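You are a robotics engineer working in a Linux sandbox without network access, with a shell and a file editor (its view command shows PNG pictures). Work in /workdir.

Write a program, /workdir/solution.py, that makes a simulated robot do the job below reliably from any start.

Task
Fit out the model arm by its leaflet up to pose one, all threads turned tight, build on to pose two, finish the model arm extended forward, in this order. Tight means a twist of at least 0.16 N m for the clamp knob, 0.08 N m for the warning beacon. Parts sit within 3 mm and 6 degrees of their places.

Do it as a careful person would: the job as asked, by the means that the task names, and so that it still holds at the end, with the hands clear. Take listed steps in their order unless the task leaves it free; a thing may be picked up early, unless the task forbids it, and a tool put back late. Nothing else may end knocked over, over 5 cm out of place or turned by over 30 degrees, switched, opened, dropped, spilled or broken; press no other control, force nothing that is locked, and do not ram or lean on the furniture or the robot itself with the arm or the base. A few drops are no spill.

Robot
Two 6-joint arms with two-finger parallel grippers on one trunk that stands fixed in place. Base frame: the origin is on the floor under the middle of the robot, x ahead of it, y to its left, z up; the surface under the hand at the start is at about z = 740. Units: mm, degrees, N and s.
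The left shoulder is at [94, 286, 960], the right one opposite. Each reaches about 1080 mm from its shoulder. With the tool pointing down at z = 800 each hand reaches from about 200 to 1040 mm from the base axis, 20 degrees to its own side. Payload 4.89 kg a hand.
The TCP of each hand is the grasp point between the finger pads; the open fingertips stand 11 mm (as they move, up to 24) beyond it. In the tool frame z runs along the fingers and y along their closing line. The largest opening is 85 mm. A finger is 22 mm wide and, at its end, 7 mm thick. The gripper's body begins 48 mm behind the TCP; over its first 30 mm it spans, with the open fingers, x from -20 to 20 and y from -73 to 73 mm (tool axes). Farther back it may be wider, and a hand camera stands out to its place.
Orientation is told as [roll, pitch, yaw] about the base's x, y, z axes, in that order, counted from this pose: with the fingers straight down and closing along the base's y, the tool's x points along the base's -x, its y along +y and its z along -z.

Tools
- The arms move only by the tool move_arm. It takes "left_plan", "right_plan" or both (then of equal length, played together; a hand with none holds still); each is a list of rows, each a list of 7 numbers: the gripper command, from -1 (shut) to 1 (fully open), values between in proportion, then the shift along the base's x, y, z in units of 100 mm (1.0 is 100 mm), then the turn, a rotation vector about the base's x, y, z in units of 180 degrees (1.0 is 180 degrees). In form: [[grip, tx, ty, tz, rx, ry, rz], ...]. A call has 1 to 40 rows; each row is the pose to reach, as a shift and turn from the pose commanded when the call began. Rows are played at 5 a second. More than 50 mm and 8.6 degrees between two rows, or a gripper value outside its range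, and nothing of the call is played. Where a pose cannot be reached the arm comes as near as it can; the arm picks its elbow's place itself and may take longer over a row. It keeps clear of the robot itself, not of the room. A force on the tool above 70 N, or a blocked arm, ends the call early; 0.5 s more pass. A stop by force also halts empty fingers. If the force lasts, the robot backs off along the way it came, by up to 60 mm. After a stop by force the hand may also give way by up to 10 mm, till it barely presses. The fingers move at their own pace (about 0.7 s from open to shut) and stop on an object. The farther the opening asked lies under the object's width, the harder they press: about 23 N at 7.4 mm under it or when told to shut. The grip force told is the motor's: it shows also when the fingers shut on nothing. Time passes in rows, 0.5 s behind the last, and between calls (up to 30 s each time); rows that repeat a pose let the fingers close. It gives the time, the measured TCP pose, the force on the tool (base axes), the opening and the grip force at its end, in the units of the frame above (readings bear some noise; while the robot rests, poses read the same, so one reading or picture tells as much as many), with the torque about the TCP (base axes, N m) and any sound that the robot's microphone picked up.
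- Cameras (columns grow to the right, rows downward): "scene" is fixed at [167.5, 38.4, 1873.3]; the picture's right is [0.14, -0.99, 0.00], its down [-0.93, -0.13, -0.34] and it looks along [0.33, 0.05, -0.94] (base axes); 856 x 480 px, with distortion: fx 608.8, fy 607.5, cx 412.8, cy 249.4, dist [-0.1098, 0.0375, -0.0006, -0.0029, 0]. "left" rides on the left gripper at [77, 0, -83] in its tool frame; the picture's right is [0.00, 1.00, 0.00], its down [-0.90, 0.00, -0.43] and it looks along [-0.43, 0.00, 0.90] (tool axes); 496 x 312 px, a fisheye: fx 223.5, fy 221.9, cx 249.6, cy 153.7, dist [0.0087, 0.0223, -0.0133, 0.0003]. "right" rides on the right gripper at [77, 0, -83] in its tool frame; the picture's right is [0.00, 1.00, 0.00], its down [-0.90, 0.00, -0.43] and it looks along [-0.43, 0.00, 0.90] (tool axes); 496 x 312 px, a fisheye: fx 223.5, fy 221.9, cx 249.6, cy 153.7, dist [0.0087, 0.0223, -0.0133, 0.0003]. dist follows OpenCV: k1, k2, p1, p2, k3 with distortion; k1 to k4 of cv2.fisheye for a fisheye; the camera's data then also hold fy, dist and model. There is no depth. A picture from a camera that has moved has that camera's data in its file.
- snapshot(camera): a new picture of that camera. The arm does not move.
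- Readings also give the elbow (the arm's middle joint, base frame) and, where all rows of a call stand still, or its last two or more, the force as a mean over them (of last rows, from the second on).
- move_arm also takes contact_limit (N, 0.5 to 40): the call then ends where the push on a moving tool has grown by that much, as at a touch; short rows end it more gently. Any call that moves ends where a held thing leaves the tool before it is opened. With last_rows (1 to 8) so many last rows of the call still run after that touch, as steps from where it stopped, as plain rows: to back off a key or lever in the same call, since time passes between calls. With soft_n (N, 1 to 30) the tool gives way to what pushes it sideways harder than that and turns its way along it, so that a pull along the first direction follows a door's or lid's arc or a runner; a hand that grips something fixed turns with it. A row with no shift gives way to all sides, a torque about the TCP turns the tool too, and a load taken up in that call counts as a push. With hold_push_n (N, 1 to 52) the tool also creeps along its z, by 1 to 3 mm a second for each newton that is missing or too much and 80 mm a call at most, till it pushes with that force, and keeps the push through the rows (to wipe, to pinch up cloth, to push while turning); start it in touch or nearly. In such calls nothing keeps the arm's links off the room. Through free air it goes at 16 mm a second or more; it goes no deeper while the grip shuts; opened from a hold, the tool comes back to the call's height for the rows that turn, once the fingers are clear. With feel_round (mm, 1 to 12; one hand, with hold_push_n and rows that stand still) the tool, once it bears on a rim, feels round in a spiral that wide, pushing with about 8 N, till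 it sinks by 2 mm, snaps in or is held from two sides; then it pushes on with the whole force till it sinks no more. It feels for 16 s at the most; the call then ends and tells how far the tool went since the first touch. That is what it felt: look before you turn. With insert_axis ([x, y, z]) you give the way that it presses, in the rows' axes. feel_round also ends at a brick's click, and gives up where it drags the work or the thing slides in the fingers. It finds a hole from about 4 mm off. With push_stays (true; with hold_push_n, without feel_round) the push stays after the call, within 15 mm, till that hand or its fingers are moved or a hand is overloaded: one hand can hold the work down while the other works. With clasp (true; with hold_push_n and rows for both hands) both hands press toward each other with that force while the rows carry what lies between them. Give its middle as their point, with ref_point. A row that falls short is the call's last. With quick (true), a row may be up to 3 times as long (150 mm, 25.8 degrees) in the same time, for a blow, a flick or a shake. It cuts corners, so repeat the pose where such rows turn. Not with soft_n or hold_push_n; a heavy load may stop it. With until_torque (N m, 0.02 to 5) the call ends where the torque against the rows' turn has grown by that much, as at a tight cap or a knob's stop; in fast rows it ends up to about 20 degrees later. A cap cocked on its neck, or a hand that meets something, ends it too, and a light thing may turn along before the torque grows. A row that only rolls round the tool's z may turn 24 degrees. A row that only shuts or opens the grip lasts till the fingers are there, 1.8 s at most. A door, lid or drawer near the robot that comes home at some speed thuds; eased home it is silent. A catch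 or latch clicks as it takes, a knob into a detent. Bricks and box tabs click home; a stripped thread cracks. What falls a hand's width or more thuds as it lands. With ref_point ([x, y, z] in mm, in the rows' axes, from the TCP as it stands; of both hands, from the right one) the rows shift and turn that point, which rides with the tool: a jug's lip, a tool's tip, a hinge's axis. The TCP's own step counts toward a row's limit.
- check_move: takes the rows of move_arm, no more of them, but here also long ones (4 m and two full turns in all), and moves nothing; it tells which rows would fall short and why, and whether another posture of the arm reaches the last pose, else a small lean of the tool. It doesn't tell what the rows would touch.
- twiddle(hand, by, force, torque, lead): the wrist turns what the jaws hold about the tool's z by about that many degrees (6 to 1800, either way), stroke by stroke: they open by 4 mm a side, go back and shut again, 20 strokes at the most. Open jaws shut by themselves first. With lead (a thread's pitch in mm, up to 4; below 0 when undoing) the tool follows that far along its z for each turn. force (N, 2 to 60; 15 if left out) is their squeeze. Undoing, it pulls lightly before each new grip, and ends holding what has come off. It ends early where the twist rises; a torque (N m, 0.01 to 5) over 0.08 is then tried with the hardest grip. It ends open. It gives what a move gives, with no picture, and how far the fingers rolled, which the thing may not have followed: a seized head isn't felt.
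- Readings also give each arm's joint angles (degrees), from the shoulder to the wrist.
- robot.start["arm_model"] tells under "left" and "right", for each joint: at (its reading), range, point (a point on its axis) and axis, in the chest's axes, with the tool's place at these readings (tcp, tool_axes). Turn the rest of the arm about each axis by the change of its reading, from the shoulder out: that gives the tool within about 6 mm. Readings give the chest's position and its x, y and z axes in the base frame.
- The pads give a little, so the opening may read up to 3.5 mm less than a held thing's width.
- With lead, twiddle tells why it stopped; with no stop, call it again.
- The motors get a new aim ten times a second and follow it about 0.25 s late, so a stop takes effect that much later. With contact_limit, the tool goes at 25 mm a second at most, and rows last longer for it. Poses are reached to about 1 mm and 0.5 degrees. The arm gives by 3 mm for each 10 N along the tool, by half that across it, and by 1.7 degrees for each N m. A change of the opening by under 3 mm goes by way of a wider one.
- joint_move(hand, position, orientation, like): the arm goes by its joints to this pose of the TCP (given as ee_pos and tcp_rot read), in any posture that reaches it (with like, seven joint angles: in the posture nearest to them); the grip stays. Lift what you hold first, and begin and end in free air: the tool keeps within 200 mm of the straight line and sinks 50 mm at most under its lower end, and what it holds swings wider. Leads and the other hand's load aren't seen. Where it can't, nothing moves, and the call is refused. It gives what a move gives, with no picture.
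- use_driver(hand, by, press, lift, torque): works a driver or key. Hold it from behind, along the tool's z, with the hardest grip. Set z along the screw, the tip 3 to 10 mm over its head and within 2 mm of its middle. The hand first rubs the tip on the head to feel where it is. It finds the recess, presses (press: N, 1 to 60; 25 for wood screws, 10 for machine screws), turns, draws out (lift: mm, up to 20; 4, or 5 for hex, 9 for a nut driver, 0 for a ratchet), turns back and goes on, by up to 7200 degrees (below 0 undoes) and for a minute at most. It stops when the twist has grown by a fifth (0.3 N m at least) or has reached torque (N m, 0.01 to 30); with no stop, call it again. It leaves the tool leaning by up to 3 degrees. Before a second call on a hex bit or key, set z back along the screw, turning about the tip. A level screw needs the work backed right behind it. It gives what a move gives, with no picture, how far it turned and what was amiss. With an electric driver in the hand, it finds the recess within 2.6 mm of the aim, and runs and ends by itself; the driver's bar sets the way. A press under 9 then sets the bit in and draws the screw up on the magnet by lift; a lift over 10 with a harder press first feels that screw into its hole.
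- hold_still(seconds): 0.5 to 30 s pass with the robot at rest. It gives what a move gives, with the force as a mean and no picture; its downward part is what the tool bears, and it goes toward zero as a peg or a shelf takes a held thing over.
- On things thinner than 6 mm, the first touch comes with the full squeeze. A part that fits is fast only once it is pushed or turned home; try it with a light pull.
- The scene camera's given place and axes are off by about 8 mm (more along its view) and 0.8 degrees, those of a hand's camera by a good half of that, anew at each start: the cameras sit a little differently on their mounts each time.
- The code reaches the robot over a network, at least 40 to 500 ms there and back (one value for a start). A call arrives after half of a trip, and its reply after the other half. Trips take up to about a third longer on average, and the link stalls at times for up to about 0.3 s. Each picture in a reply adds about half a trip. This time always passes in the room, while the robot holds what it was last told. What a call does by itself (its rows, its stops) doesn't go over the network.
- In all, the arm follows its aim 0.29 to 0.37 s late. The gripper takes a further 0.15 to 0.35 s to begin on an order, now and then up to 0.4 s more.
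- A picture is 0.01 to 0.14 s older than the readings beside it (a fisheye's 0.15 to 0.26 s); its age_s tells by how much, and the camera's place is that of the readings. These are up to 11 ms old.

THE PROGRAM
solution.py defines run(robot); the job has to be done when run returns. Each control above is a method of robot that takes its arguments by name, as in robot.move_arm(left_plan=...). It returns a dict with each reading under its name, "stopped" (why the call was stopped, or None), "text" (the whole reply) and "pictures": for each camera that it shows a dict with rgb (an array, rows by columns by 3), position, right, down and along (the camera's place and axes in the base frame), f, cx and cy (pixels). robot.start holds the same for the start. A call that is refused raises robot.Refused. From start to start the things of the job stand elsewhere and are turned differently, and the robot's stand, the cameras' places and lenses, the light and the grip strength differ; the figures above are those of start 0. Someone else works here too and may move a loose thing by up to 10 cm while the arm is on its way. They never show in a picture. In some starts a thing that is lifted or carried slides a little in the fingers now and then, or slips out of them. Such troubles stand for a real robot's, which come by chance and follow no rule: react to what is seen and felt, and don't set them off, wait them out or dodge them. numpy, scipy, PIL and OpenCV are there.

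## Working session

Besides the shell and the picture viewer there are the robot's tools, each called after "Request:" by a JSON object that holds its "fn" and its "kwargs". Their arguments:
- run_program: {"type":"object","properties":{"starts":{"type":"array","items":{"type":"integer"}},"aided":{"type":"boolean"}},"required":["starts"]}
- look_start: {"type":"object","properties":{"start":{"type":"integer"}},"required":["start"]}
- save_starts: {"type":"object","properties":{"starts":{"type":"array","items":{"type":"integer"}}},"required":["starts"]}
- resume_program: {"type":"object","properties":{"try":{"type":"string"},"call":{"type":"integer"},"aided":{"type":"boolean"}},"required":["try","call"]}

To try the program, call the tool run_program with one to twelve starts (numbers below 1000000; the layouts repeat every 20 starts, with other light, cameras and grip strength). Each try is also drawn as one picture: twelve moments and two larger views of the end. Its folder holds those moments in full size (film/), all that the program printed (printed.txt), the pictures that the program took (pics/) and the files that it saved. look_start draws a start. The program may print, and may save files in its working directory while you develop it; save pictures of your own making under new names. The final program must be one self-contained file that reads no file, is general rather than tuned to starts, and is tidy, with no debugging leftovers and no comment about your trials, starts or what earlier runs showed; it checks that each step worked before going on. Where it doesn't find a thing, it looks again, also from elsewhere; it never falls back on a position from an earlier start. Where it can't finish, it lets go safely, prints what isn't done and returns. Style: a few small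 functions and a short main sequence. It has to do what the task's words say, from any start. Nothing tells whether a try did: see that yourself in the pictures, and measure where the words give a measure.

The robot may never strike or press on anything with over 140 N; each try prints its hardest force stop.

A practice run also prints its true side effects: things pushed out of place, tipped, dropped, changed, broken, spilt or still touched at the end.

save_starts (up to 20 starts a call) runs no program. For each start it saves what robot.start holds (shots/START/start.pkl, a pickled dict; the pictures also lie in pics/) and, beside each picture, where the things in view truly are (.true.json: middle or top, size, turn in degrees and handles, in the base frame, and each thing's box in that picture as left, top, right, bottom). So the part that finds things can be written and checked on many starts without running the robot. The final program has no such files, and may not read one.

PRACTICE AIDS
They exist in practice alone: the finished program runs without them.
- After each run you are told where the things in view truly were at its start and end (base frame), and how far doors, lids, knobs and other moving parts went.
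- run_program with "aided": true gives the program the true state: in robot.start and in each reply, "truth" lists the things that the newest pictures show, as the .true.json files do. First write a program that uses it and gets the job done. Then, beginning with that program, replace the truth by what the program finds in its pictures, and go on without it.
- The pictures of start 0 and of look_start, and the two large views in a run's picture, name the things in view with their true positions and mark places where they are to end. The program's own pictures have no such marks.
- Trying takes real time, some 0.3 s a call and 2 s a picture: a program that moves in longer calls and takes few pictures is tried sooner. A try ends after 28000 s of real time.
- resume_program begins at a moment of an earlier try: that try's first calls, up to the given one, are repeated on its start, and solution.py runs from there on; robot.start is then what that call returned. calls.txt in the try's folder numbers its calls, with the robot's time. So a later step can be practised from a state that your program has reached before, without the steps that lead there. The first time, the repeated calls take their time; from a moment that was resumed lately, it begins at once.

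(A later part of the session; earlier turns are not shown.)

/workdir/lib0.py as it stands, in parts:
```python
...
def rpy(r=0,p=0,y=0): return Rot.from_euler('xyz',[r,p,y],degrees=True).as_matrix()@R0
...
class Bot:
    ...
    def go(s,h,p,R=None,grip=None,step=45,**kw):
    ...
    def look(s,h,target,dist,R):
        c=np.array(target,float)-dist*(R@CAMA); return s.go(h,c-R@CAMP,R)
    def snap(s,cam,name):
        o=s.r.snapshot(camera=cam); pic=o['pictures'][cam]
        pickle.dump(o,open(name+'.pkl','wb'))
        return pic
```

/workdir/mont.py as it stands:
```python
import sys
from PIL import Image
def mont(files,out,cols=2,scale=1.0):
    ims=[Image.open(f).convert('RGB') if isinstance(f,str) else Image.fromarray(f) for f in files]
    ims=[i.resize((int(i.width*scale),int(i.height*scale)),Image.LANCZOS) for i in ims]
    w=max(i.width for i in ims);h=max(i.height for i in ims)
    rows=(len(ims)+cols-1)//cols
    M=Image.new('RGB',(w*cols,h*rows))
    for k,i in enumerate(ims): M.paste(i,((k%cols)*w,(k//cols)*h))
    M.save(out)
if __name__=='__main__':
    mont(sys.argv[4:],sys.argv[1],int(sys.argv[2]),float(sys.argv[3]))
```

```bash
cd /workdir; ls runs/003_start0 runs/003_start0/pics; cat runs/003_start0/calls.txt | head; python3 - <<'E'
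import pickle,glob,numpy as np
from mont import mont
import os
d='runs/003_start0/'
fs=glob.glob(d+'**/*.pkl',recursive=True); print(fs)
P=lambda n:[pickle.load(open(f,'rb')) for f in fs if f.endswith('/'+n+'.pkl')][0]
mont([P('L_all')['pictures']['left']['rgb'][::-1,::-1],P('P_all')['pictures']['right']['rgb'][::-1,::-1]],'v/a.png',1,3)
E
```

```text
runs/003_start0:
L_-100_-140.pkl
L_-100_0.pkl
L_-100_140.pkl
L_-10_-140.pkl
L_-10_0.pkl
L_-10_140.pkl
L_80_-140.pkl
L_80_0.pkl
L_80_140.pkl
L_all.pkl
P_all.pkl
calls.txt
film
film.png
pics
printed.txt
solution.py

runs/003_start0/pics:
000_left.json
000_left.png
000_right.json
000_right.png
000_scene.json
000_scene.png
003_left.json
003_left.png
006_left.json
006_left.png
008_left.json
008_left.png
011_left.json
011_left.png
013_left.json
013_left.png
015_left.json
015_left.png
018_left.json
018_left.png
020_left.json
020_left.png
022_left.json
022_left.png
024_left.json
024_left.png
030_right.json
030_right.png
1 1.6 s move_arm
2 3.4 s move_arm
3 3.5 s snapshot
4 5.6 s move_arm
5 5.7 s snapshot
6 8.2 s move_arm
7 8.3 s snapshot
8 10.9 s move_arm
9 11.0 s snapshot
10 12.5 s move_arm
['runs/003_start0/L_80_140.pkl', 'runs/003_start0/L_-100_0.pkl', 'runs/003_start0/L_80_0.pkl', 'runs/003_start0/L_-100_-140.pkl', 'runs/003_start0/L_all.pkl', 'runs/003_start0/L_-10_140.pkl', 'runs/003_start0/L_-10_0.pkl', 'runs/003_start0/L_-10_-140.pkl', 'runs/003_start0/P_all.pkl', 'runs/003_start0/L_-100_140.pkl', 'runs/003_start0/L_80_-140.pkl']
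```

View /workdir/v/a.png

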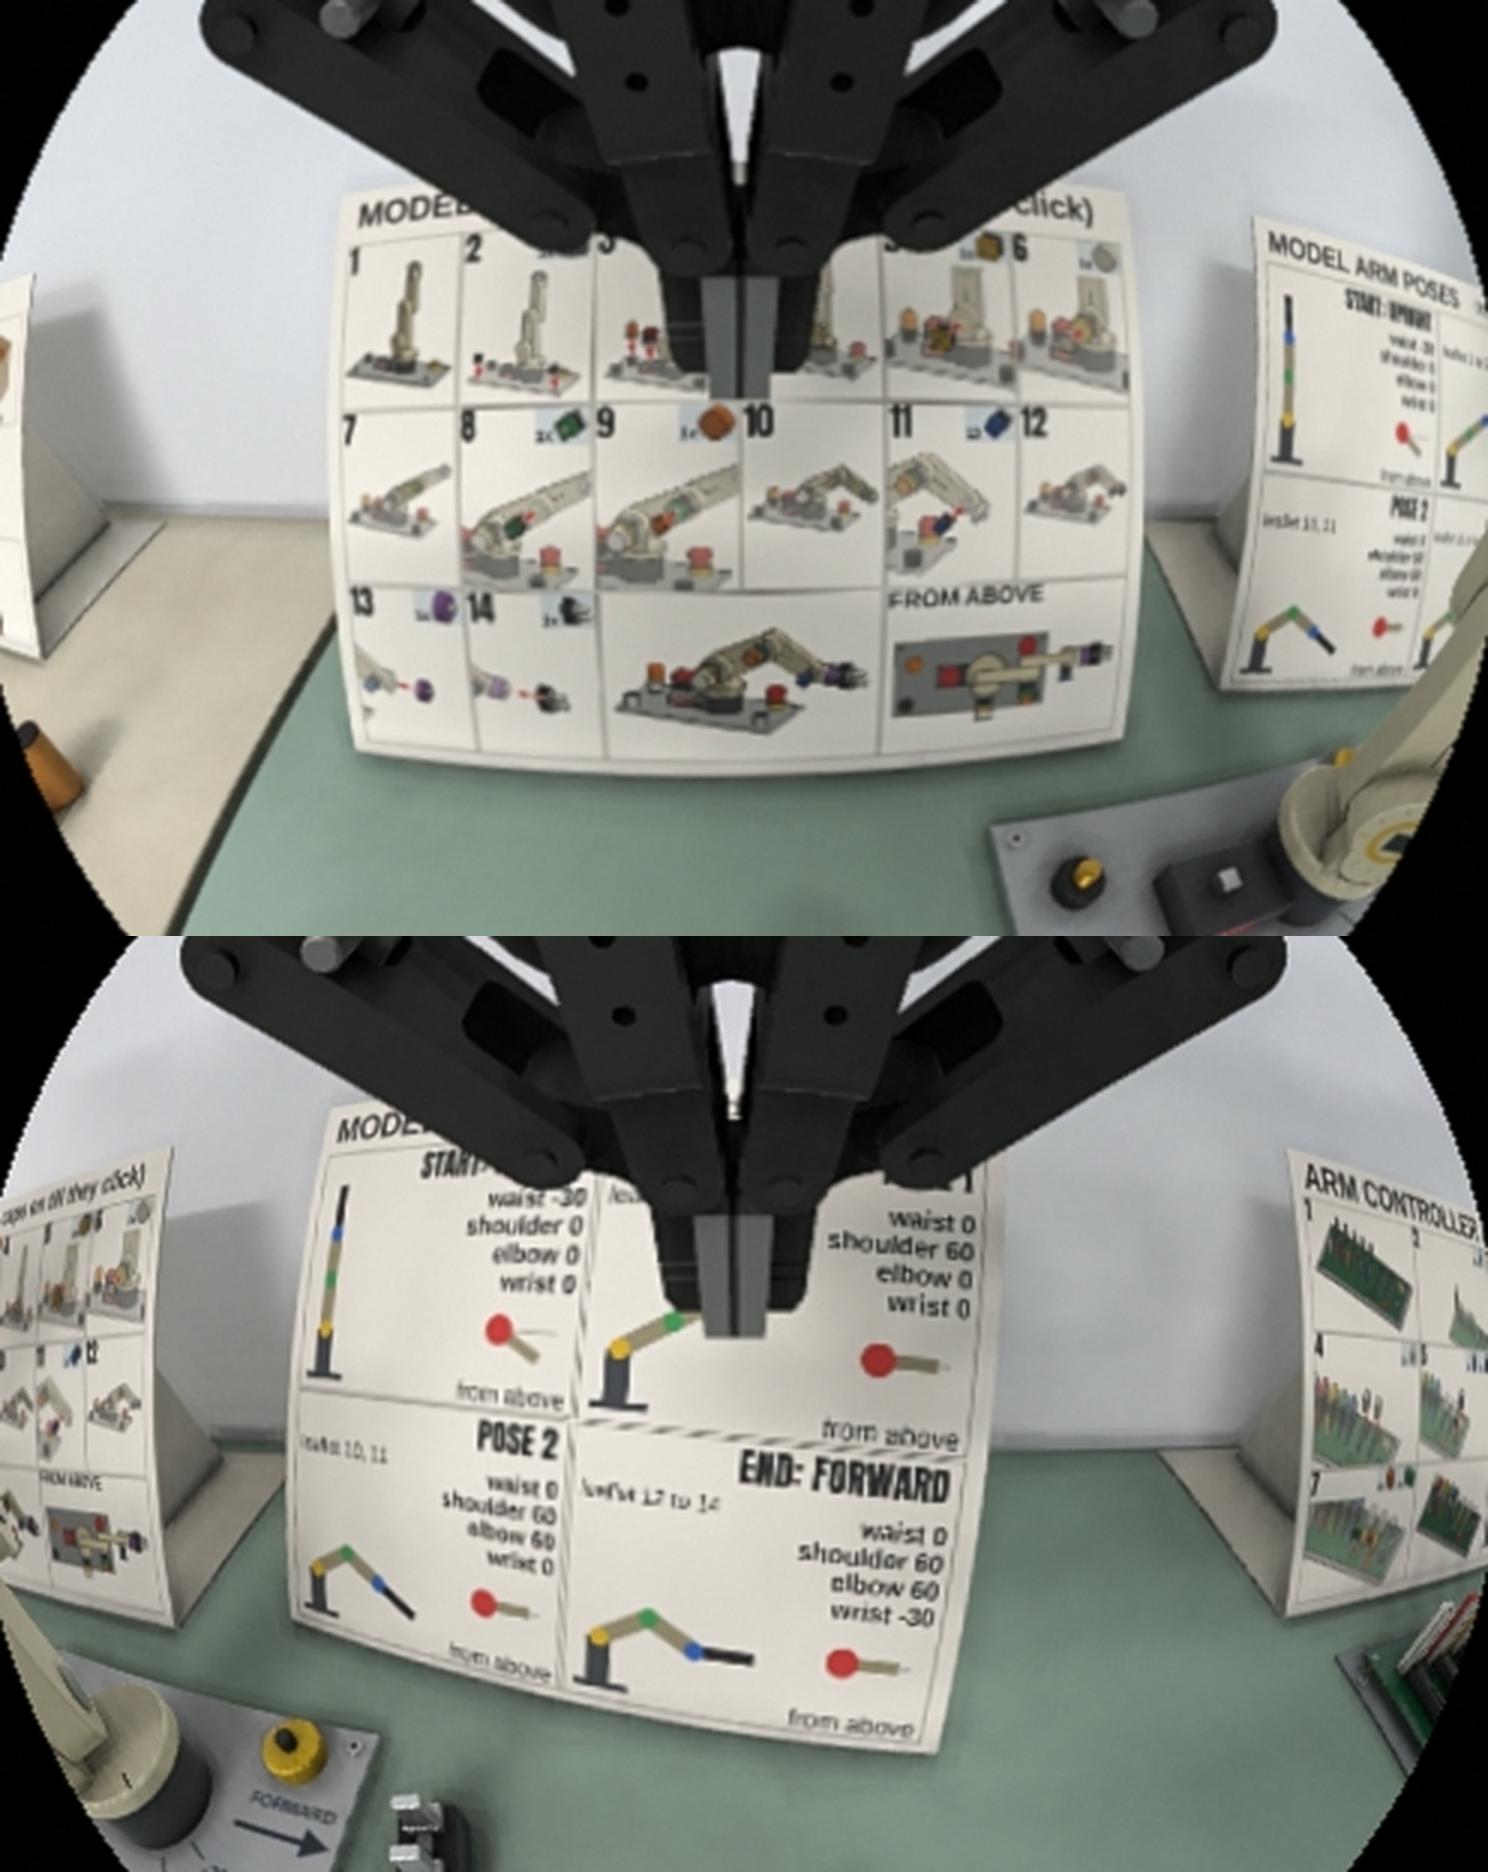

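```bash
cd /workdir; python3 - <<'E'
import pickle,glob,numpy as np
from mont import mont
d='runs/003_start0/'
P=lambda n:pickle.load(open(d+n+'.pkl','rb'))['pictures']['left']['rgb'][::-1,::-1]
mont([P(f'L_{v}_{u}')[90:270,110:390] for v in (80,-10) for u in (140,0,-140)],'v/a.png',3,2.2)
E
```

```text
(no output)
```

View /workdir/v/a.png

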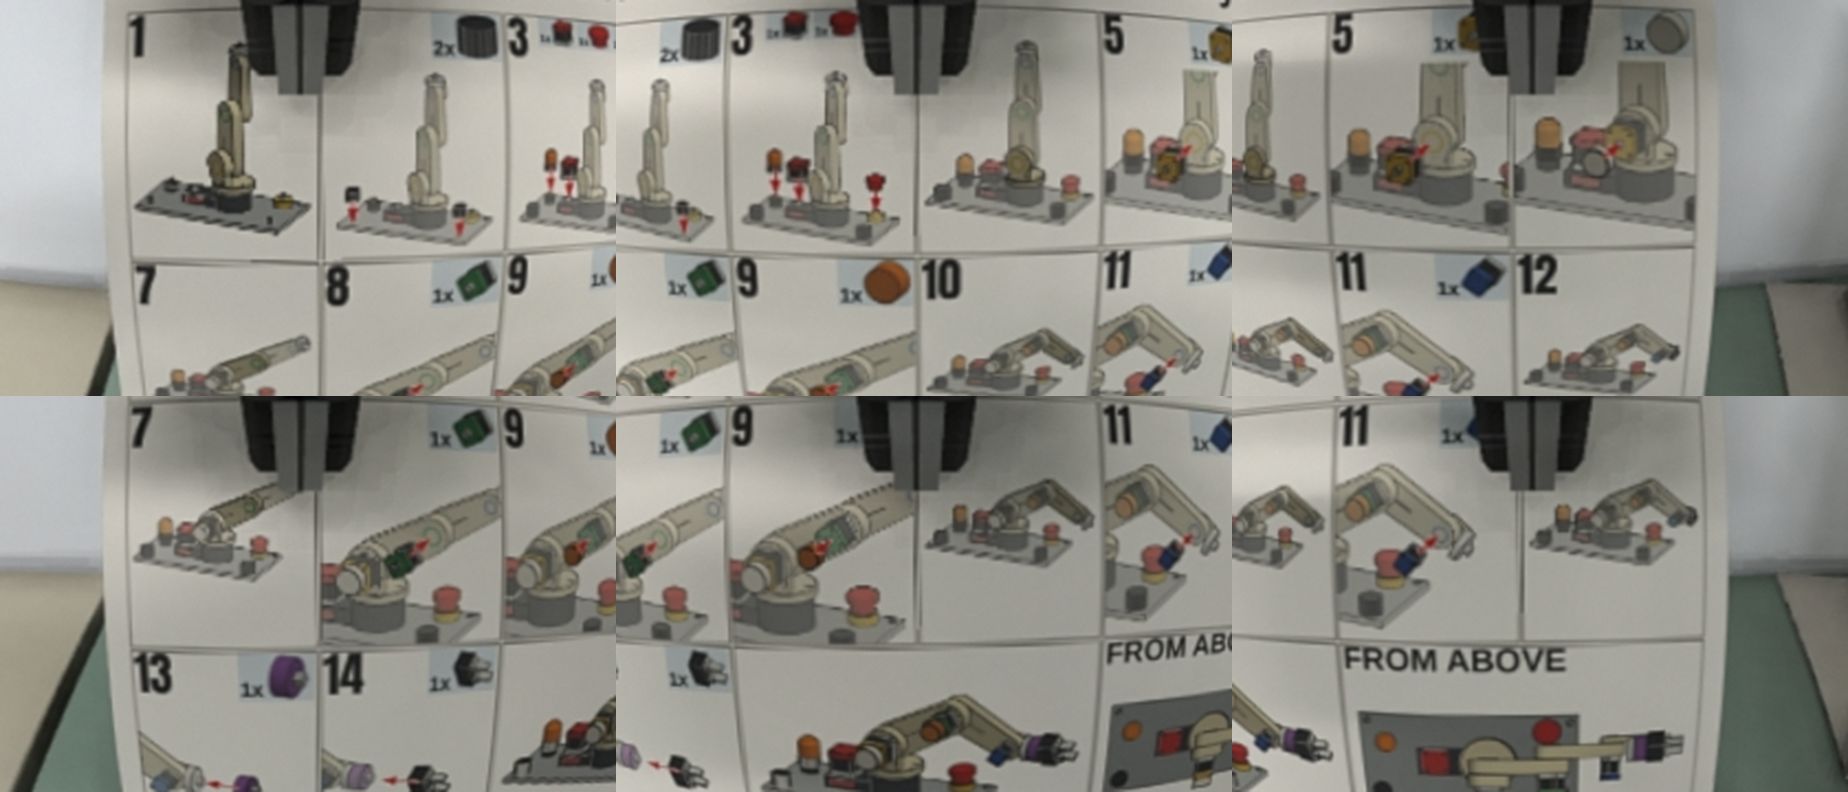

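```bash
cd /workdir; python3 - <<'E'
import pickle,glob,numpy as np
from mont import mont
d='runs/003_start0/'
P=lambda n:pickle.load(open(d+n+'.pkl','rb'))['pictures']['left']['rgb'][::-1,::-1]
mont([P(f'L_{v}_{u}')[100:220,140:360] for v in (-100,) for u in (140,0,-140)],'v/a.png',3,2.7)
E
cat > main.py <<'E'
def run(robot):
    b=Bot(robot)
    h='left'
    b.go(h,[480,420,1080],grip=1)
    # parts from above / sides
    R=rpy(0,0,0)
    def view(name,t,R,d=150):
        b.look(h,t,d,R); b.snap(h,name)
    view('red',[626+20,390,758],R,160)
    view('beacon',[581+20,459,760],R,160)
    view('white',[499+20,365,747],R,160)
    view('knob',[367+20,312,747],R,160)
    view('yellow',[543+20,257,757],R,160)
    view('green',[549+10,147,757],R,160)
    view('blue',[534+20,48,757],R,160)
    b.go(h,[450,48,900])
    R=rpy(0,-35,0)
    view('base1',[670,210,760],R,200)
    b.go(h,[500,210,900])
    R=rpy(0,-55,-30)
    view('sh',[670,130,840],R,200)
    view('el',[670,130,930],R,170)
    view('wr',[670,130,1015],R,170)
    b.go(h,[500,220,1100])
    b.go(h,[560,130,1130],rpy(0,0,0))
    view('top',[700,130,1030],rpy(0,0,0),160)
    b.go(h,[500,400,1100])
    h='right'
    R=rpy(0,0,0)
    b.go(h,[560,-140,1000])
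    view('hand',[676+10,-28,770],R,170)
    view('orange',[653+20,-192,750],R,160)
    view('stop',[525+20,-212,750],R,160)
    view('sensor',[498+20,-277,750],R,160)
    b.go(h,[520,-20,950])
    R=rpy(0,-25,30)
    view('base2',[670,70,770],R,200)
E
cat lib0.py main.py > solution.py
```

```text
(no output)
```

Request:
{"fn": "run_program", "kwargs": {"starts": [0], "aided": true}}

```text
start 0: the program ran to its end; ended at 44 s after 42 calls; force stops 0; side effects: none; picture: runs/004_start0/film.png
truly, at the start (base frame, mm): clamp knob middle [367.0, 312.0, 750.0], turned 34.0 degrees; clamp knob middle [427.0, 117.0, 750.0], turned -92.0 degrees; warning beacon middle [581.0, 459.0, 760.0], turned -155.0 degrees; stop button middle [525.0, -212.0, 752.0], turned -175.0 degrees; red motor middle [626.0, 390.0, 758.0], turned 49.0 degrees; yellow motor middle [543.0, 257.0, 757.0], turned -82.0 degrees; white encoder middle [499.0, 365.0, 747.0], turned -73.0 degrees; green motor middle [549.0, 147.0, 754.0], turned -68.0 degrees; orange encoder middle [653.0, -192.0, 747.0], turned -68.0 degrees; blue motor middle [534.0, 48.0, 750.0], turned -78.0 degrees; force sensor middle [498.0, -277.0, 752.0], turned 81.0 degrees; model hand middle [676.0, -28.0, 763.0], turned -165.0 degrees; model arm wrist middle [688.0, 119.0, 1022.0], turned to -0.0 degrees (shut -100.0, open 100.0); model arm elbow middle [683.0, 122.0, 957.0], turned to 0.0 degrees (shut -30.0, open 135.0); model arm shoulder middle [666.0, 132.0, 871.0], turned to 0.0 degrees (shut -30.0, open 90.0); arm leaflet middle [870.0, 409.0, 873.0], turned -89.0 degrees
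truly, at the end (base frame, mm): clamp knob middle [367.0, 312.0, 750.0], turned 34.0 degrees; clamp knob middle [427.0, 117.0, 750.0], turned -92.0 degrees; warning beacon middle [581.0, 459.0, 760.0], turned -155.0 degrees; stop button middle [525.0, -212.0, 752.0], turned -175.0 degrees; red motor middle [626.0, 390.0, 758.0], turned 49.0 degrees; yellow motor middle [543.0, 257.0, 757.0], turned -82.0 degrees; white encoder middle [499.0, 365.0, 747.0], turned -73.0 degrees; green motor middle [549.0, 147.0, 754.0], turned -68.0 degrees; orange encoder middle [653.0, -192.0, 747.0], turned -68.0 degrees; blue motor middle [534.0, 48.0, 750.0], turned -78.0 degrees; force sensor middle [498.0, -277.0, 752.0], turned 81.0 degrees; model hand middle [676.0, -28.0, 763.0], turned -165.0 degrees; model arm shoulder middle [666.0, 132.0, 871.0], turned to 0.0 degrees (shut -30.0, open 90.0); model arm turret middle [659.0, 136.0, 808.0], turned to -0.0 degrees (shut -30.0, open 30.0); model arm elbow middle [683.0, 122.0, 957.0], turned to 0.0 degrees (shut -30.0, open 135.0); model arm wrist middle [688.0, 119.0, 1022.0], turned to -0.0 degrees (shut -100.0, open 100.0)
truly, parts that move: model arm wrist turns from -100 (shut) to 100 (open) degrees: -0 at the start, -0 to -0 on the way, -0 at the end; model arm elbow turns from -30 (shut) to 135 (open) degrees: 0 at the start, 0 to 0 on the way, 0 at the end; model arm shoulder turns from -30 (shut) to 90 (open) degrees: 0 at the start, 0 to 0 on the way, 0 at the end; model arm turret turns from -30 (shut) to 30 (open) degrees: -0 at the start, -0 to -0 on the way, -0 at the end
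left go [ 480  420 1080] err [ 0.  -0.2 -0.4] [ 0.  -0.2  0. ] None []
left go [654.2 390.  819.4] err [ 0.4 -1.3 -0.1] [0.  0.1 0. ] None []
left go [609.2 459.  821.4] err [-0.1  0.9 -0.4] [-0.1  0.1  0. ] None []
left go [527.2 365.  808.4] err [-1.   1.3 -0.1] [0.3 0.  0. ] None []
left go [395.2 312.  808.4] err [ 0.2 -0.3  0.8] [-0.2  0.   0. ] None []
left go [571.2 257.  818.4] err [ 0.8 -1.2 -0.2] [0.  0.1 0. ] None []
left go [567.2 147.  818.4] err [ 0.  -0.1  0.5] [ 0.1 -0.1  0.1] None []
left go [562.2  48.  818.4] err [0.6 0.5 0.3] [ 0.1 -0.1  0.1] None []
left go [450  48 900] err [-0.9 -0.3 -0.3] [-0.2 -0.1 -0. ] None []
left go [606.6 210.  834.7] err [-0.9  1.1  0.8] [-0.1  0.4 -0.3] None []
left go [500 210 900] err [-0.1 -0.3 -1.2] [ 0.1 -0.2  0.1] None []
left go [596.3 172.6 888.6] err [ 0.7 -0.1  0.3] [0.  0.1 0.1] None []
left go [621.9 157.8 973.6] err [ 0.2  0.4 -0.1] [-0.1  0.1  0.1] None []
left go [ 621.9  157.8 1058.6] err [-0.3  0.1  0.1] [ 0.2 -0.   0. ] None []
left go [ 500  220 1100] err [ 1.1 -0.4 -0.3] [-0.1 -0.3 -0. ] None []
left go [ 560  130 1130] err [-1.  -0.4  0.6] [0.1 0.  0. ] None []
left go [ 708.2  130.  1091.4] err [-0.7  0.4 -1.7] [0.  0.2 0. ] None []
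left go [ 500  400 1100] err [1.2 0.1 1.1] [-0.2 -0.4  0. ] None []
right go [ 560 -140 1000] err [-0.9 -1.  -0.2] [0. 0. 0.] None []
right go [689.9 -28.  840.5] err [ 0.1  1.7 -0.2] [-0.1  0.2  0. ] None []
right go [ 681.2 -192.   811.4] err [ 1.7 -1.8 -0.9] [0.1 0.  0. ] None []
right go [ 553.2 -212.   811.4] err [-0.9  1.3  1.7] [ 0.1 -0.2  0. ] None []
right go [ 526.2 -277.   811.4] err [-0.3 -1.  -0.6] [ 0.2 -0.1  0. ] None []
right go [520 -20 950] err [-0.3  2.1  1.3] [-0.3  0.1 -0. ] None []
right go [627.2  45.3 854.6] err [-0.4 -1.5 -0.8] [-0.2  0.1  0.2] None []
```

View /workdir/v/a.png

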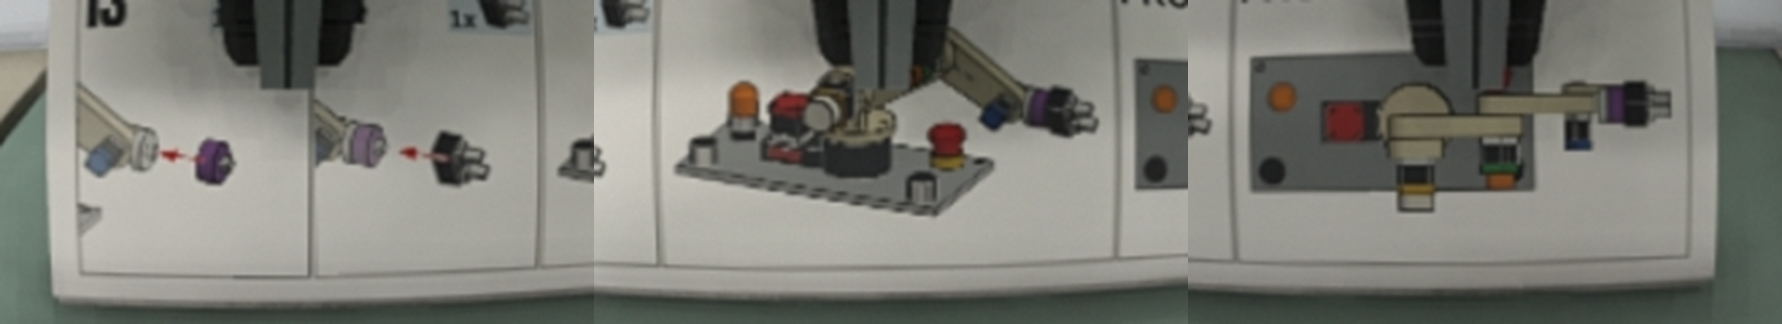

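```bash
cd /workdir; python3 - <<'E'
import pickle,glob,numpy as np
from mont import mont
d='runs/004_start0/'
def P(n):
    p=pickle.load(open(d+n+'.pkl','rb'))['pictures']; return list(p.values())[0]['rgb'][::-1,::-1]
mont([P(n)[130:235,195:300] for n in 'red beacon white knob yellow green blue hand orange stop sensor top'.split()],'v/a.png',4,3.6)
mont([P(n)[60:290,110:390] for n in 'base1 base2 sh el wr'.split()],'v/b.png',3,2.2)
E
```

```text
(no output)
```

View /workdir/v/a.png

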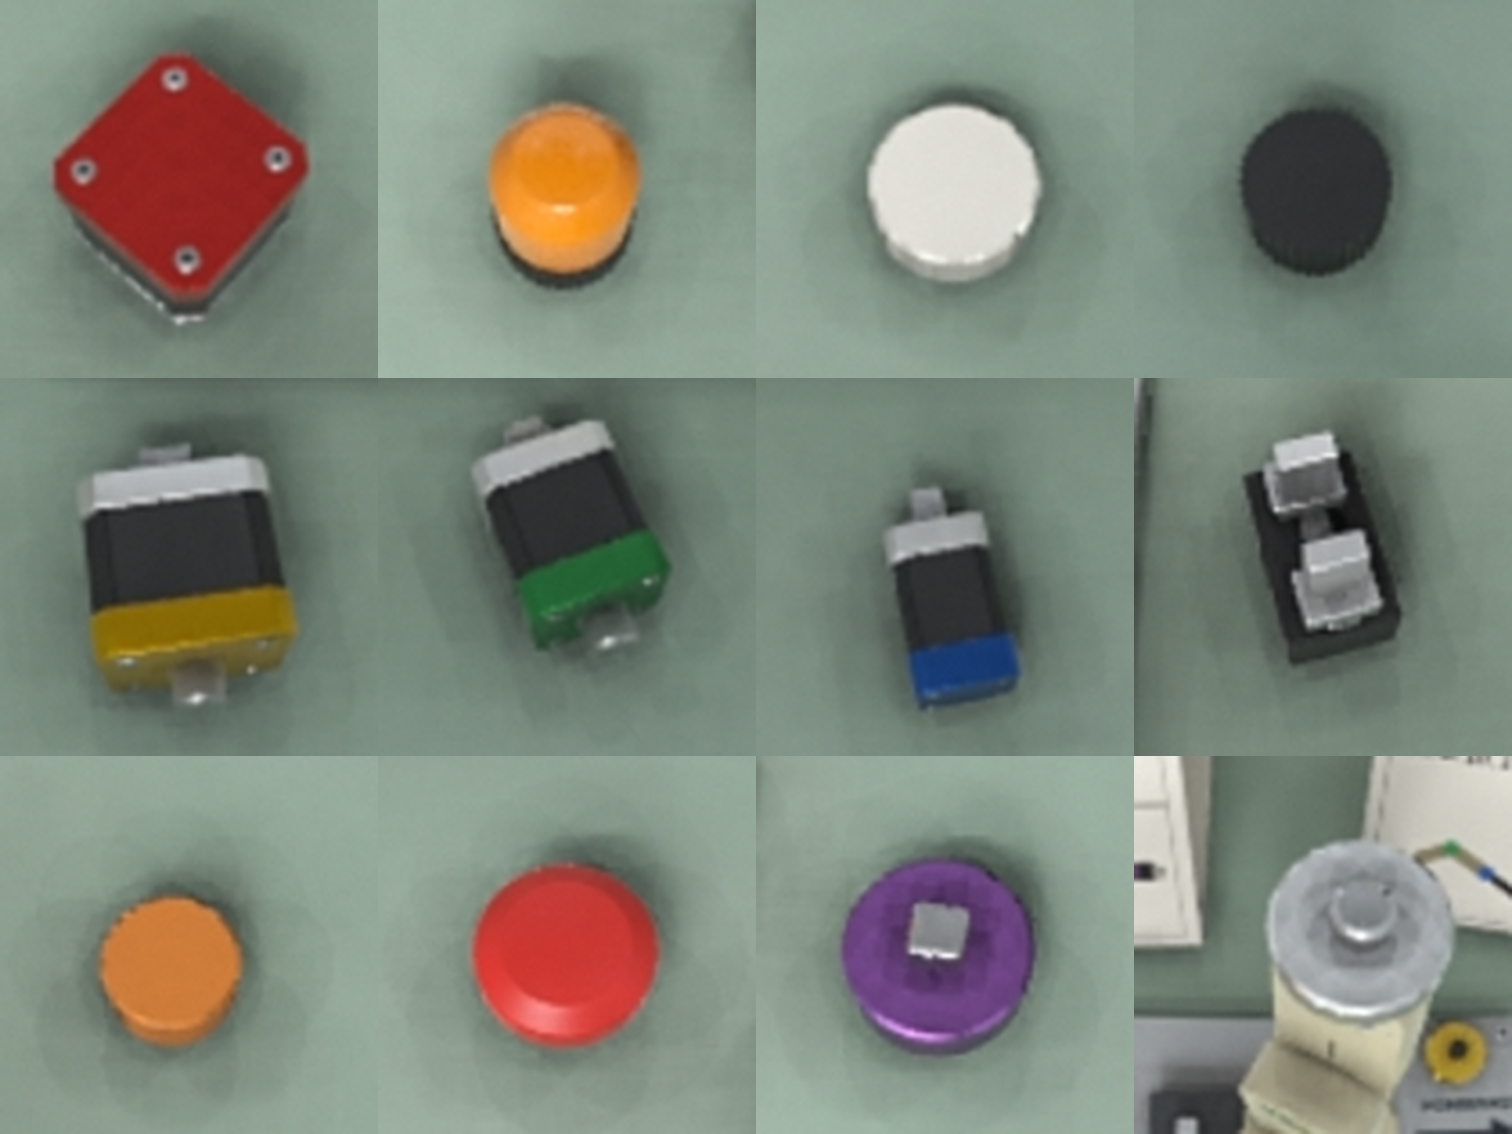

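View /workdir/v/b.png

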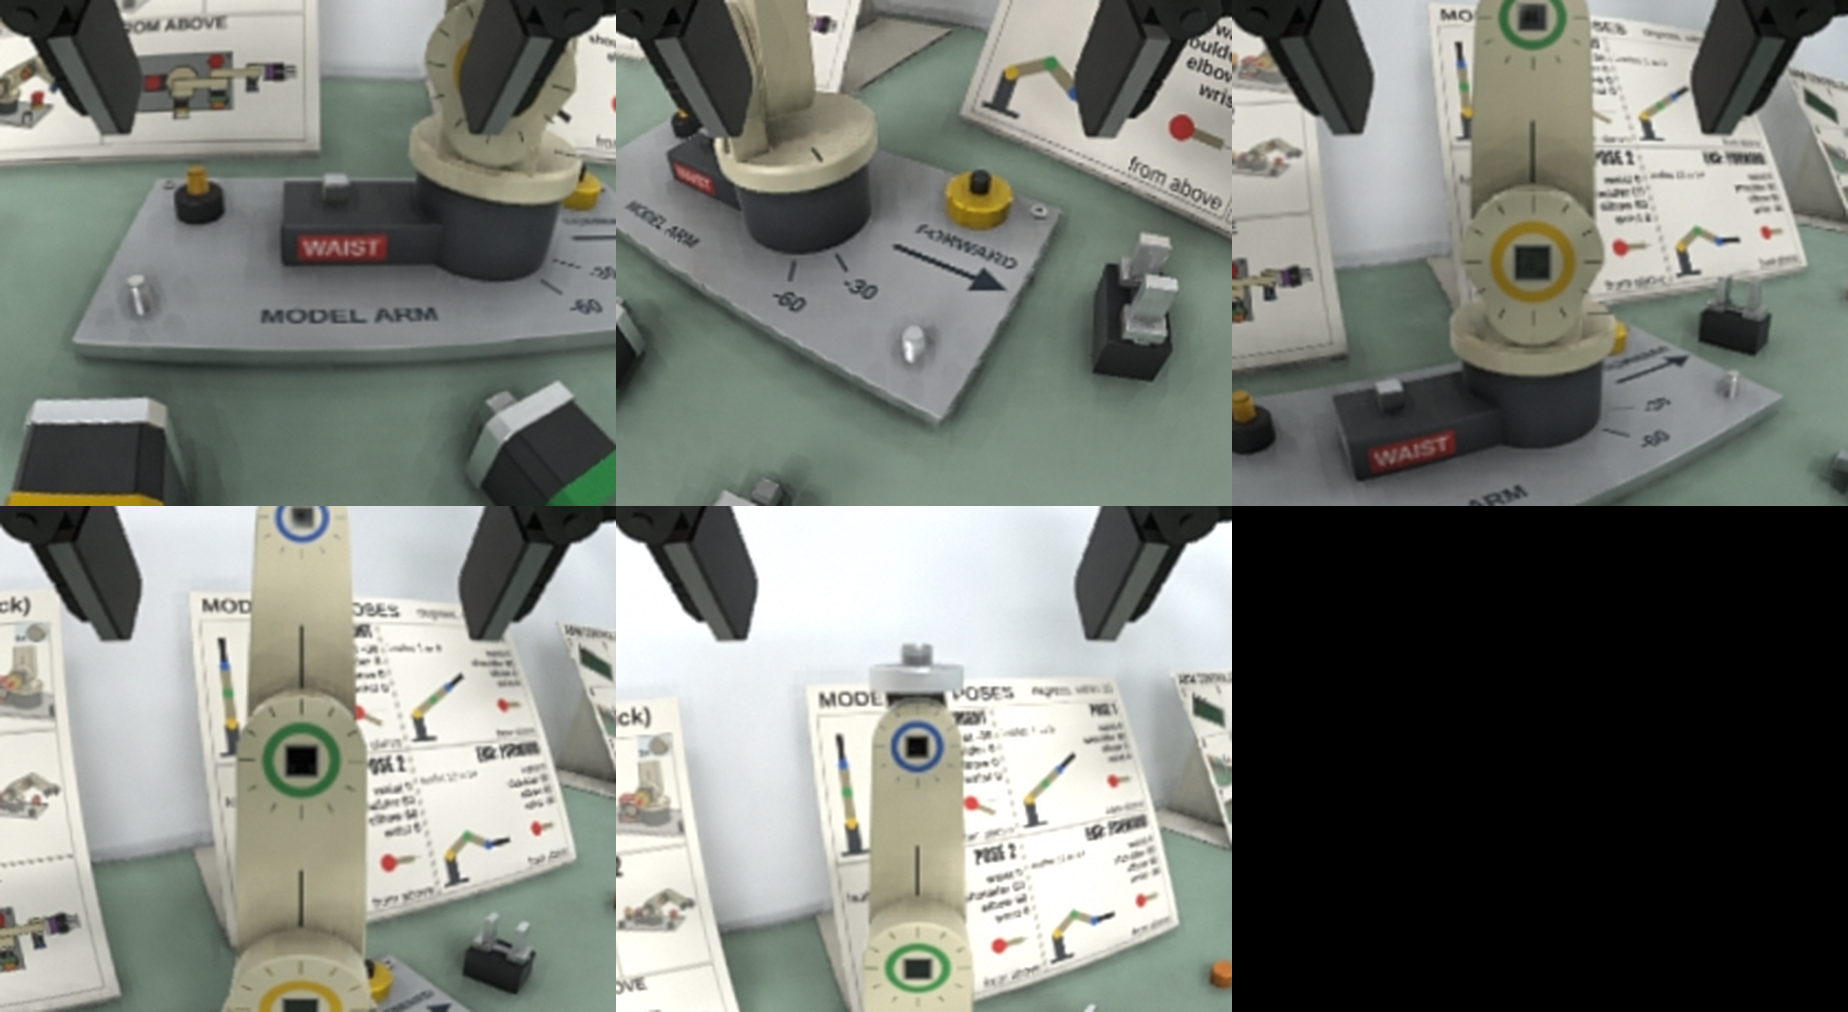

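```bash
cd /workdir; python3 - <<'E'
import pickle,glob,numpy as np,json
from lib0 import *
np.set_printoptions(precision=2,suppress=True,linewidth=150)
for f in sorted(glob.glob('runs/004_start0/*.pkl'))[:8]+[f'shots/{s}/start.pkl' for s in range(4)]:
    o=pickle.load(open(f,'rb'))
    for h,p in o['pictures'].items():
        if h=='scene': continue
        t=np.array(o[h+'_ee_pos']);R=rpy(*o[h+'_tcp_rot'])
        C=np.stack([p['right'],p['down'],p['along']],1)
        print(f[-14:],h,R.T@(p['position']-t),Rot.from_matrix(R.T@C).as_euler('xyz',degrees=True),p['f'],p['fy'],p['cx'],p['cy'],p['dist'])
print()
rows={}
for s in range(20):
    T={}
    for c in ['scene','left','right']:
        for t in json.load(open(f'shots/{s}/pics/000_{c}.true.json'))['things']:
            T[t['name']+(str(t['centre'][0]) if 'knob' in t['name'] else '')]=t
    b=np.array(T['model arm shoulder']['pivot'][:2])
    for k,t in T.items():
        if 'model arm' in k: continue
        rows.setdefault(t['name'],[]).append([*(np.array(t['centre'][:2])-b),*t['centre'],t['yaw'],t['tilt']])
    P=[np.array(t['centre'][:2]) for k,t in T.items() if 'model arm' not in k and 'leaf' not in k and 'card' not in k]
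    print(s,min(np.linalg.norm(a-c) for i,a in enumerate(P) for c in P[:i]).round(),end='; ')
print()
for k,v in rows.items():
    v=np.array(v);print(k,len(v),v.min(0),v.max(0))
E
```

```text
Traceback (most recent call last):
  File "<stdin>", line 8, in <module>
KeyError: 'left_ee_pos'
```

```bash
cd /workdir; python3 - <<'E'
import pickle,glob,numpy as np,json
from lib0 import *
np.set_printoptions(precision=2,suppress=True,linewidth=150)
o=pickle.load(open('runs/004_start0/red.pkl','rb')); print(o.keys(), o['text'])
for f in [f'shots/{s}/start.pkl' for s in range(5)]:
    o=pickle.load(open(f,'rb'))
    for h,p in o['pictures'].items():
        if h=='scene': continue
        t=np.array(o[h+'_ee_pos']);R=rpy(*o[h+'_tcp_rot'])
        C=np.stack([p['right'],p['down'],p['along']],1)
        print(f[-14:],h,R.T@(p['position']-t),Rot.from_matrix(R.T@C).as_euler('xyz',degrees=True),p['f'],p['fy'],p['cx'],p['cy'],p['dist'])
print()
rows={}
for s in range(20):
    T={}
    for c in ['scene','left','right']:
        for t in json.load(open(f'shots/{s}/pics/000_{c}.true.json'))['things']:
            T[t['name']+(str(t['centre'][0]) if 'knob' in t['name'] else '')]=t
    b=np.array(T['model arm shoulder']['pivot'][:2])
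    for k,t in T.items():
        if 'model arm' in k: continue
        rows.setdefault(t['name'],[]).append([*(np.array(t['centre'][:2])-b),*t['centre'],t['yaw'],t['tilt']])
    P=[np.array(t['centre'][:2]) for k,t in T.items() if 'model arm' not in k and 'leaf' not in k and 'card' not in k]
    print(s,min(np.linalg.norm(a-c) for i,a in enumerate(P) for c in P[:i]).round(),end='; ')
print()
for k,v in rows.items():
    v=np.array(v);print(k,len(v),v.min(0),v.max(0))
E
```

```text
dict_keys(['stopped', 'text', 'taken', 'truth', 'pictures']) taken
ts/0/start.pkl right [ 77.4  -0.1 -82.2] [-25.47   0.02  90.01] 223.5 221.9 249.6 153.7 [ 0.01  0.02 -0.01  0.  ]
ts/0/start.pkl left [ 76.    0.  -83.8] [-25.48   0.01  90.02] 223.5 221.9 249.6 153.7 [ 0.01  0.02 -0.01  0.  ]
ts/1/start.pkl right [ 76.5  -0.3 -82.5] [-25.42  -0.02  90.02] 223.5 221.9 249.6 153.7 [ 0.01  0.02 -0.01  0.  ]
ts/1/start.pkl left [ 77.6   0.6 -83.5] [-25.41  -0.02  90.01] 223.5 221.9 249.6 153.7 [ 0.01  0.02 -0.01  0.  ]
ts/2/start.pkl right [ 76.4   0.2 -81.9] [-25.46  -0.03  89.98] 223.5 221.9 249.6 153.7 [ 0.01  0.02 -0.01  0.  ]
ts/2/start.pkl left [ 78.2  -0.3 -83.9] [-25.48  -0.05  89.94] 223.5 221.9 249.6 153.7 [ 0.01  0.02 -0.01  0.  ]
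ts/3/start.pkl right [ 76.4  -0.1 -82. ] [-25.5   -0.01  89.94] 223.5 221.9 249.6 153.7 [ 0.01  0.02 -0.01  0.  ]
ts/3/start.pkl left [ 78.4  -0.4 -84. ] [-25.5   -0.    89.94] 223.5 221.9 249.6 153.7 [ 0.01  0.02 -0.01  0.  ]
ts/4/start.pkl right [ 76.7   0.  -82.4] [-25.58  -0.01  89.91] 223.5 221.9 249.6 153.7 [ 0.01  0.02 -0.01  0.  ]
ts/4/start.pkl left [ 77.8  -0.3 -83.5] [-25.58  -0.01  89.9 ] 223.5 221.9 249.6 153.7 [ 0.01  0.02 -0.01  0.  ]

0 70.0; 1 60.0; 2 68.0; 3 57.0; 4 52.0; 5 74.0; 6 72.0; 7 63.0; 8 68.0; 9 48.0; 10 78.0; 11 79.0; 12 74.0; 13 78.0; 14 59.0; 15 59.0; 16 56.0; 17 65.0; 18 65.0; 19 62.0; 
clamp knob 40 [-303.  -13.  367.   12.  750. -161.    0.] [ 56. 360. 876. 445. 750. 174.   0.]
warning beacon 20 [-273.   76.  397.  131.  760. -177.    0.] [ 28. 333. 798. 459. 760. 163.   0.]
stop button 20 [-346. -430.  424. -388.  752. -175.    0.] [ 26.  57. 796. 137. 752. 157.   0.]
red motor 20 [-281. -154.  415. -124.  758. -177.    0.] [ 33. 456. 792. 436. 758. 179.   0.]
yellow motor 20 [-194.   28.  481.  -19.  757. -127.   90.] [-114.  175.  671.  305.  757.  -61.   90.]
white encoder 20 [-284. -396.  416. -409.  747. -174.    0.] [ 34. 235. 774. 365. 747. 165.   0.]
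green motor 20 [-193.  -55.  490. -110.  754. -123.   90.] [-112.  102.  663.  182.  754.  -60.   90.]
orange encoder 20 [-309. -357.  364. -309.  747. -179.    0.] [ 51. -34. 821.  46. 747. 180.   0.]
blue motor 20 [-229. -187.  441. -171.  750. -126.   90.] [-93.  31. 648. 111. 750. -58.  90.]
force sensor 20 [-290. -419.  380. -345.  752. -177.    0.] [-38. -96. 732. -46. 752. 162.   0.]
model hand 20 [-322. -452.  348. -370.  763. -170.    0.] [ 43. -16. 818. -28. 763. 148.   0.]
arm leaflet 3 [194. 218. 864. 198. 873. -89.   0.] [200. 301. 920. 409. 873. -86.   0.]
pose card 4 [ 169. -324.  839. -394.  873.  -98.    0.] [ 197. -237.  994. -157.  873.  -89.    0.]
yellow circuit card 1 [-145. -647.  625. -667.  787.  -90.    3.] [-145. -647.  625. -667.  787.  -90.    3.]
```

```bash
cd /workdir; cat > lib0.py <<'E'
import numpy as np, cv2, pickle, time
from scipy.spatial.transform import Rotation as Rot
np.set_printoptions(precision=2,suppress=True,linewidth=150)
R0 = np.diag([-1., 1., -1.])
def rpy(r=0,p=0,y=0): return Rot.from_euler('xyz',[r,p,y],degrees=True).as_matrix()@R0
def to_rpy(R): return Rot.from_matrix(R@R0).as_euler('xyz',degrees=True)
CAMP=np.array([77.,0,-83]); CAMA=np.array([-0.4302,0,0.9028])
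CAMR=np.array([[0,1,0],[-0.9028,0,-0.4302],[-0.4302,0,0.9028]]).T
def rv(R): return Rot.from_matrix(R).as_rotvec(degrees=True)
class Bot:
    def __init__(s,robot):
        s.r=robot; s.last=robot.start; s.grip={'left':1.,'right':1.}; s.n=0; s.log=[]
        s.cmd={h:s.campose(robot.start['pictures'][h]) for h in ('left','right')}
    def campose(s,p):
        R=np.stack([p['right'],p['down'],p['along']],1)@CAMR.T
        return p['position']-R@CAMP,Rot.from_matrix(R).as_matrix()
    def pose(s,h): return np.array(s.last[h+'_ee_pos'],float), rpy(*s.last[h+'_tcp_rot'])
    def go(s,h,p,R=None,grip=None,step=45,**kw):
        p0,Rr=s.cmd[h]; R=Rr if R is None else R
        if grip is not None: s.grip[h]=grip
        d=np.array(p,float)-p0; w=Rot.from_matrix(R@Rr.T).as_rotvec(degrees=True)
        n=int(max(1,np.ceil(np.linalg.norm(d)/step),np.ceil(np.linalg.norm(w)/8)))
        rows=[[s.grip[h],*(d*(i+1)/n/100),*(w*(i+1)/n/180)] for i in range(n)]
        s.last=s.r.move_arm(**{h+'_plan':[list(map(float,x)) for x in rows]},**kw)
        s.cmd[h]=(np.array(p,float),R)
        p1,R1=s.pose(h)
        print(h,'go',np.round(p,1),'err',np.round(p1-p,1),np.round(rv(R1@R.T),1),s.last['stopped'])
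        return s.last
    def look(s,h,target,dist,R):
        c=np.array(target,float)-dist*(R@CAMA); return s.go(h,c-R@CAMP,R)
    def snap(s,cam,name):
        o=s.r.snapshot(camera=cam); pic=o['pictures'][cam]
        p,R=s.campose(pic)
        print('    cam err',p-s.cmd[cam][0],rv(R@s.cmd[cam][1].T))
        s.log.append(dict(name=name,hand=cam,pic=pic,last=s.last,cmd=s.cmd[cam],truth=o.get('truth')))
        pickle.dump(s.log,open('log.pkl','wb'))
        return pic
E
cat > main.py <<'E'
def run(robot):
    b=Bot(robot)
    h='left'
    def view(name,t,R,d=150):
        b.look(h,t,d,R); b.snap(h,name)
    b.go(h,[480,420,1080],grip=1)
    view('a',[670,230,750],rpy(0,0,0),260)
    b.go(h,*b.cmd[h]); b.snap(h,'a2')
    b.last=robot.hold_still(seconds=2); print(b.pose(h)[0]-b.cmd[h][0]); b.snap(h,'a3')
    view('b',[670,260,750],rpy(0,0,-60),200)
    view('c',[670,260,750],rpy(0,-10,-90),200)
    view('c2',[680,250,750],rpy(0,-30,-90),170)
    view('c3',[670,230,830],rpy(0,-50,-90),200)
    view('c4',[670,200,930],rpy(0,-60,-90),200)
    view('c5',[670,160,1010],rpy(0,-60,-90),180)
    b.go(h,[560,300,1000],rpy(0,-30,-45))
    view('d',[660,220,750],rpy(0,-25,-40),180)
    view('e',[650,200,750],rpy(0,-25,0),190)
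    view('f',[640,130,780],rpy(0,-40,0),220)
    view('g',[640,60,750],rpy(0,-15,0),190)
    view('h',[640,130,830],rpy(0,-50,-30),180)
    view('i',[640,130,920],rpy(0,-60,-30),170)
    view('j',[650,130,1000],rpy(0,-60,-30),160)
    view('k',[650,130,940],rpy(0,-60,10),190)
    b.go(h,[450,400,1000],rpy(0,0,0))
    view('l',[520,280,750],rpy(0,0,0),250)
    view('m',[520,280,750],rpy(0,0,70),250)
    view('n',[520,280,750],rpy(0,0,-70),250)
    b.go(h,[450,500,1050],rpy(0,0,0))
    h='right'
    b.go(h,[560,-140,1000])
    view('A',[670,0,750],rpy(0,0,0),230)
    view('B',[680,10,750],rpy(0,0,60),200)
    view('C',[680,30,750],rpy(0,-25,90),190)
    view('D',[670,60,850],rpy(0,-55,60),200)
    view('E',[670,90,930],rpy(0,-60,60),200)
    view('F',[670,100,1010],rpy(0,-60,60),170)
    view('G',[640,50,760],rpy(0,-25,30),190)
    b.go(h,[500,-100,950],rpy(0,0,0))
    view('H',[530,-230,750],rpy(0,-35,0),190)
    view('I',[530,-230,750],rpy(0,-35,60),190)
    view('J',[560,-200,750],rpy(0,0,0),250)
E
cat lib0.py main.py > solution.py
```

```text
(no output)
```

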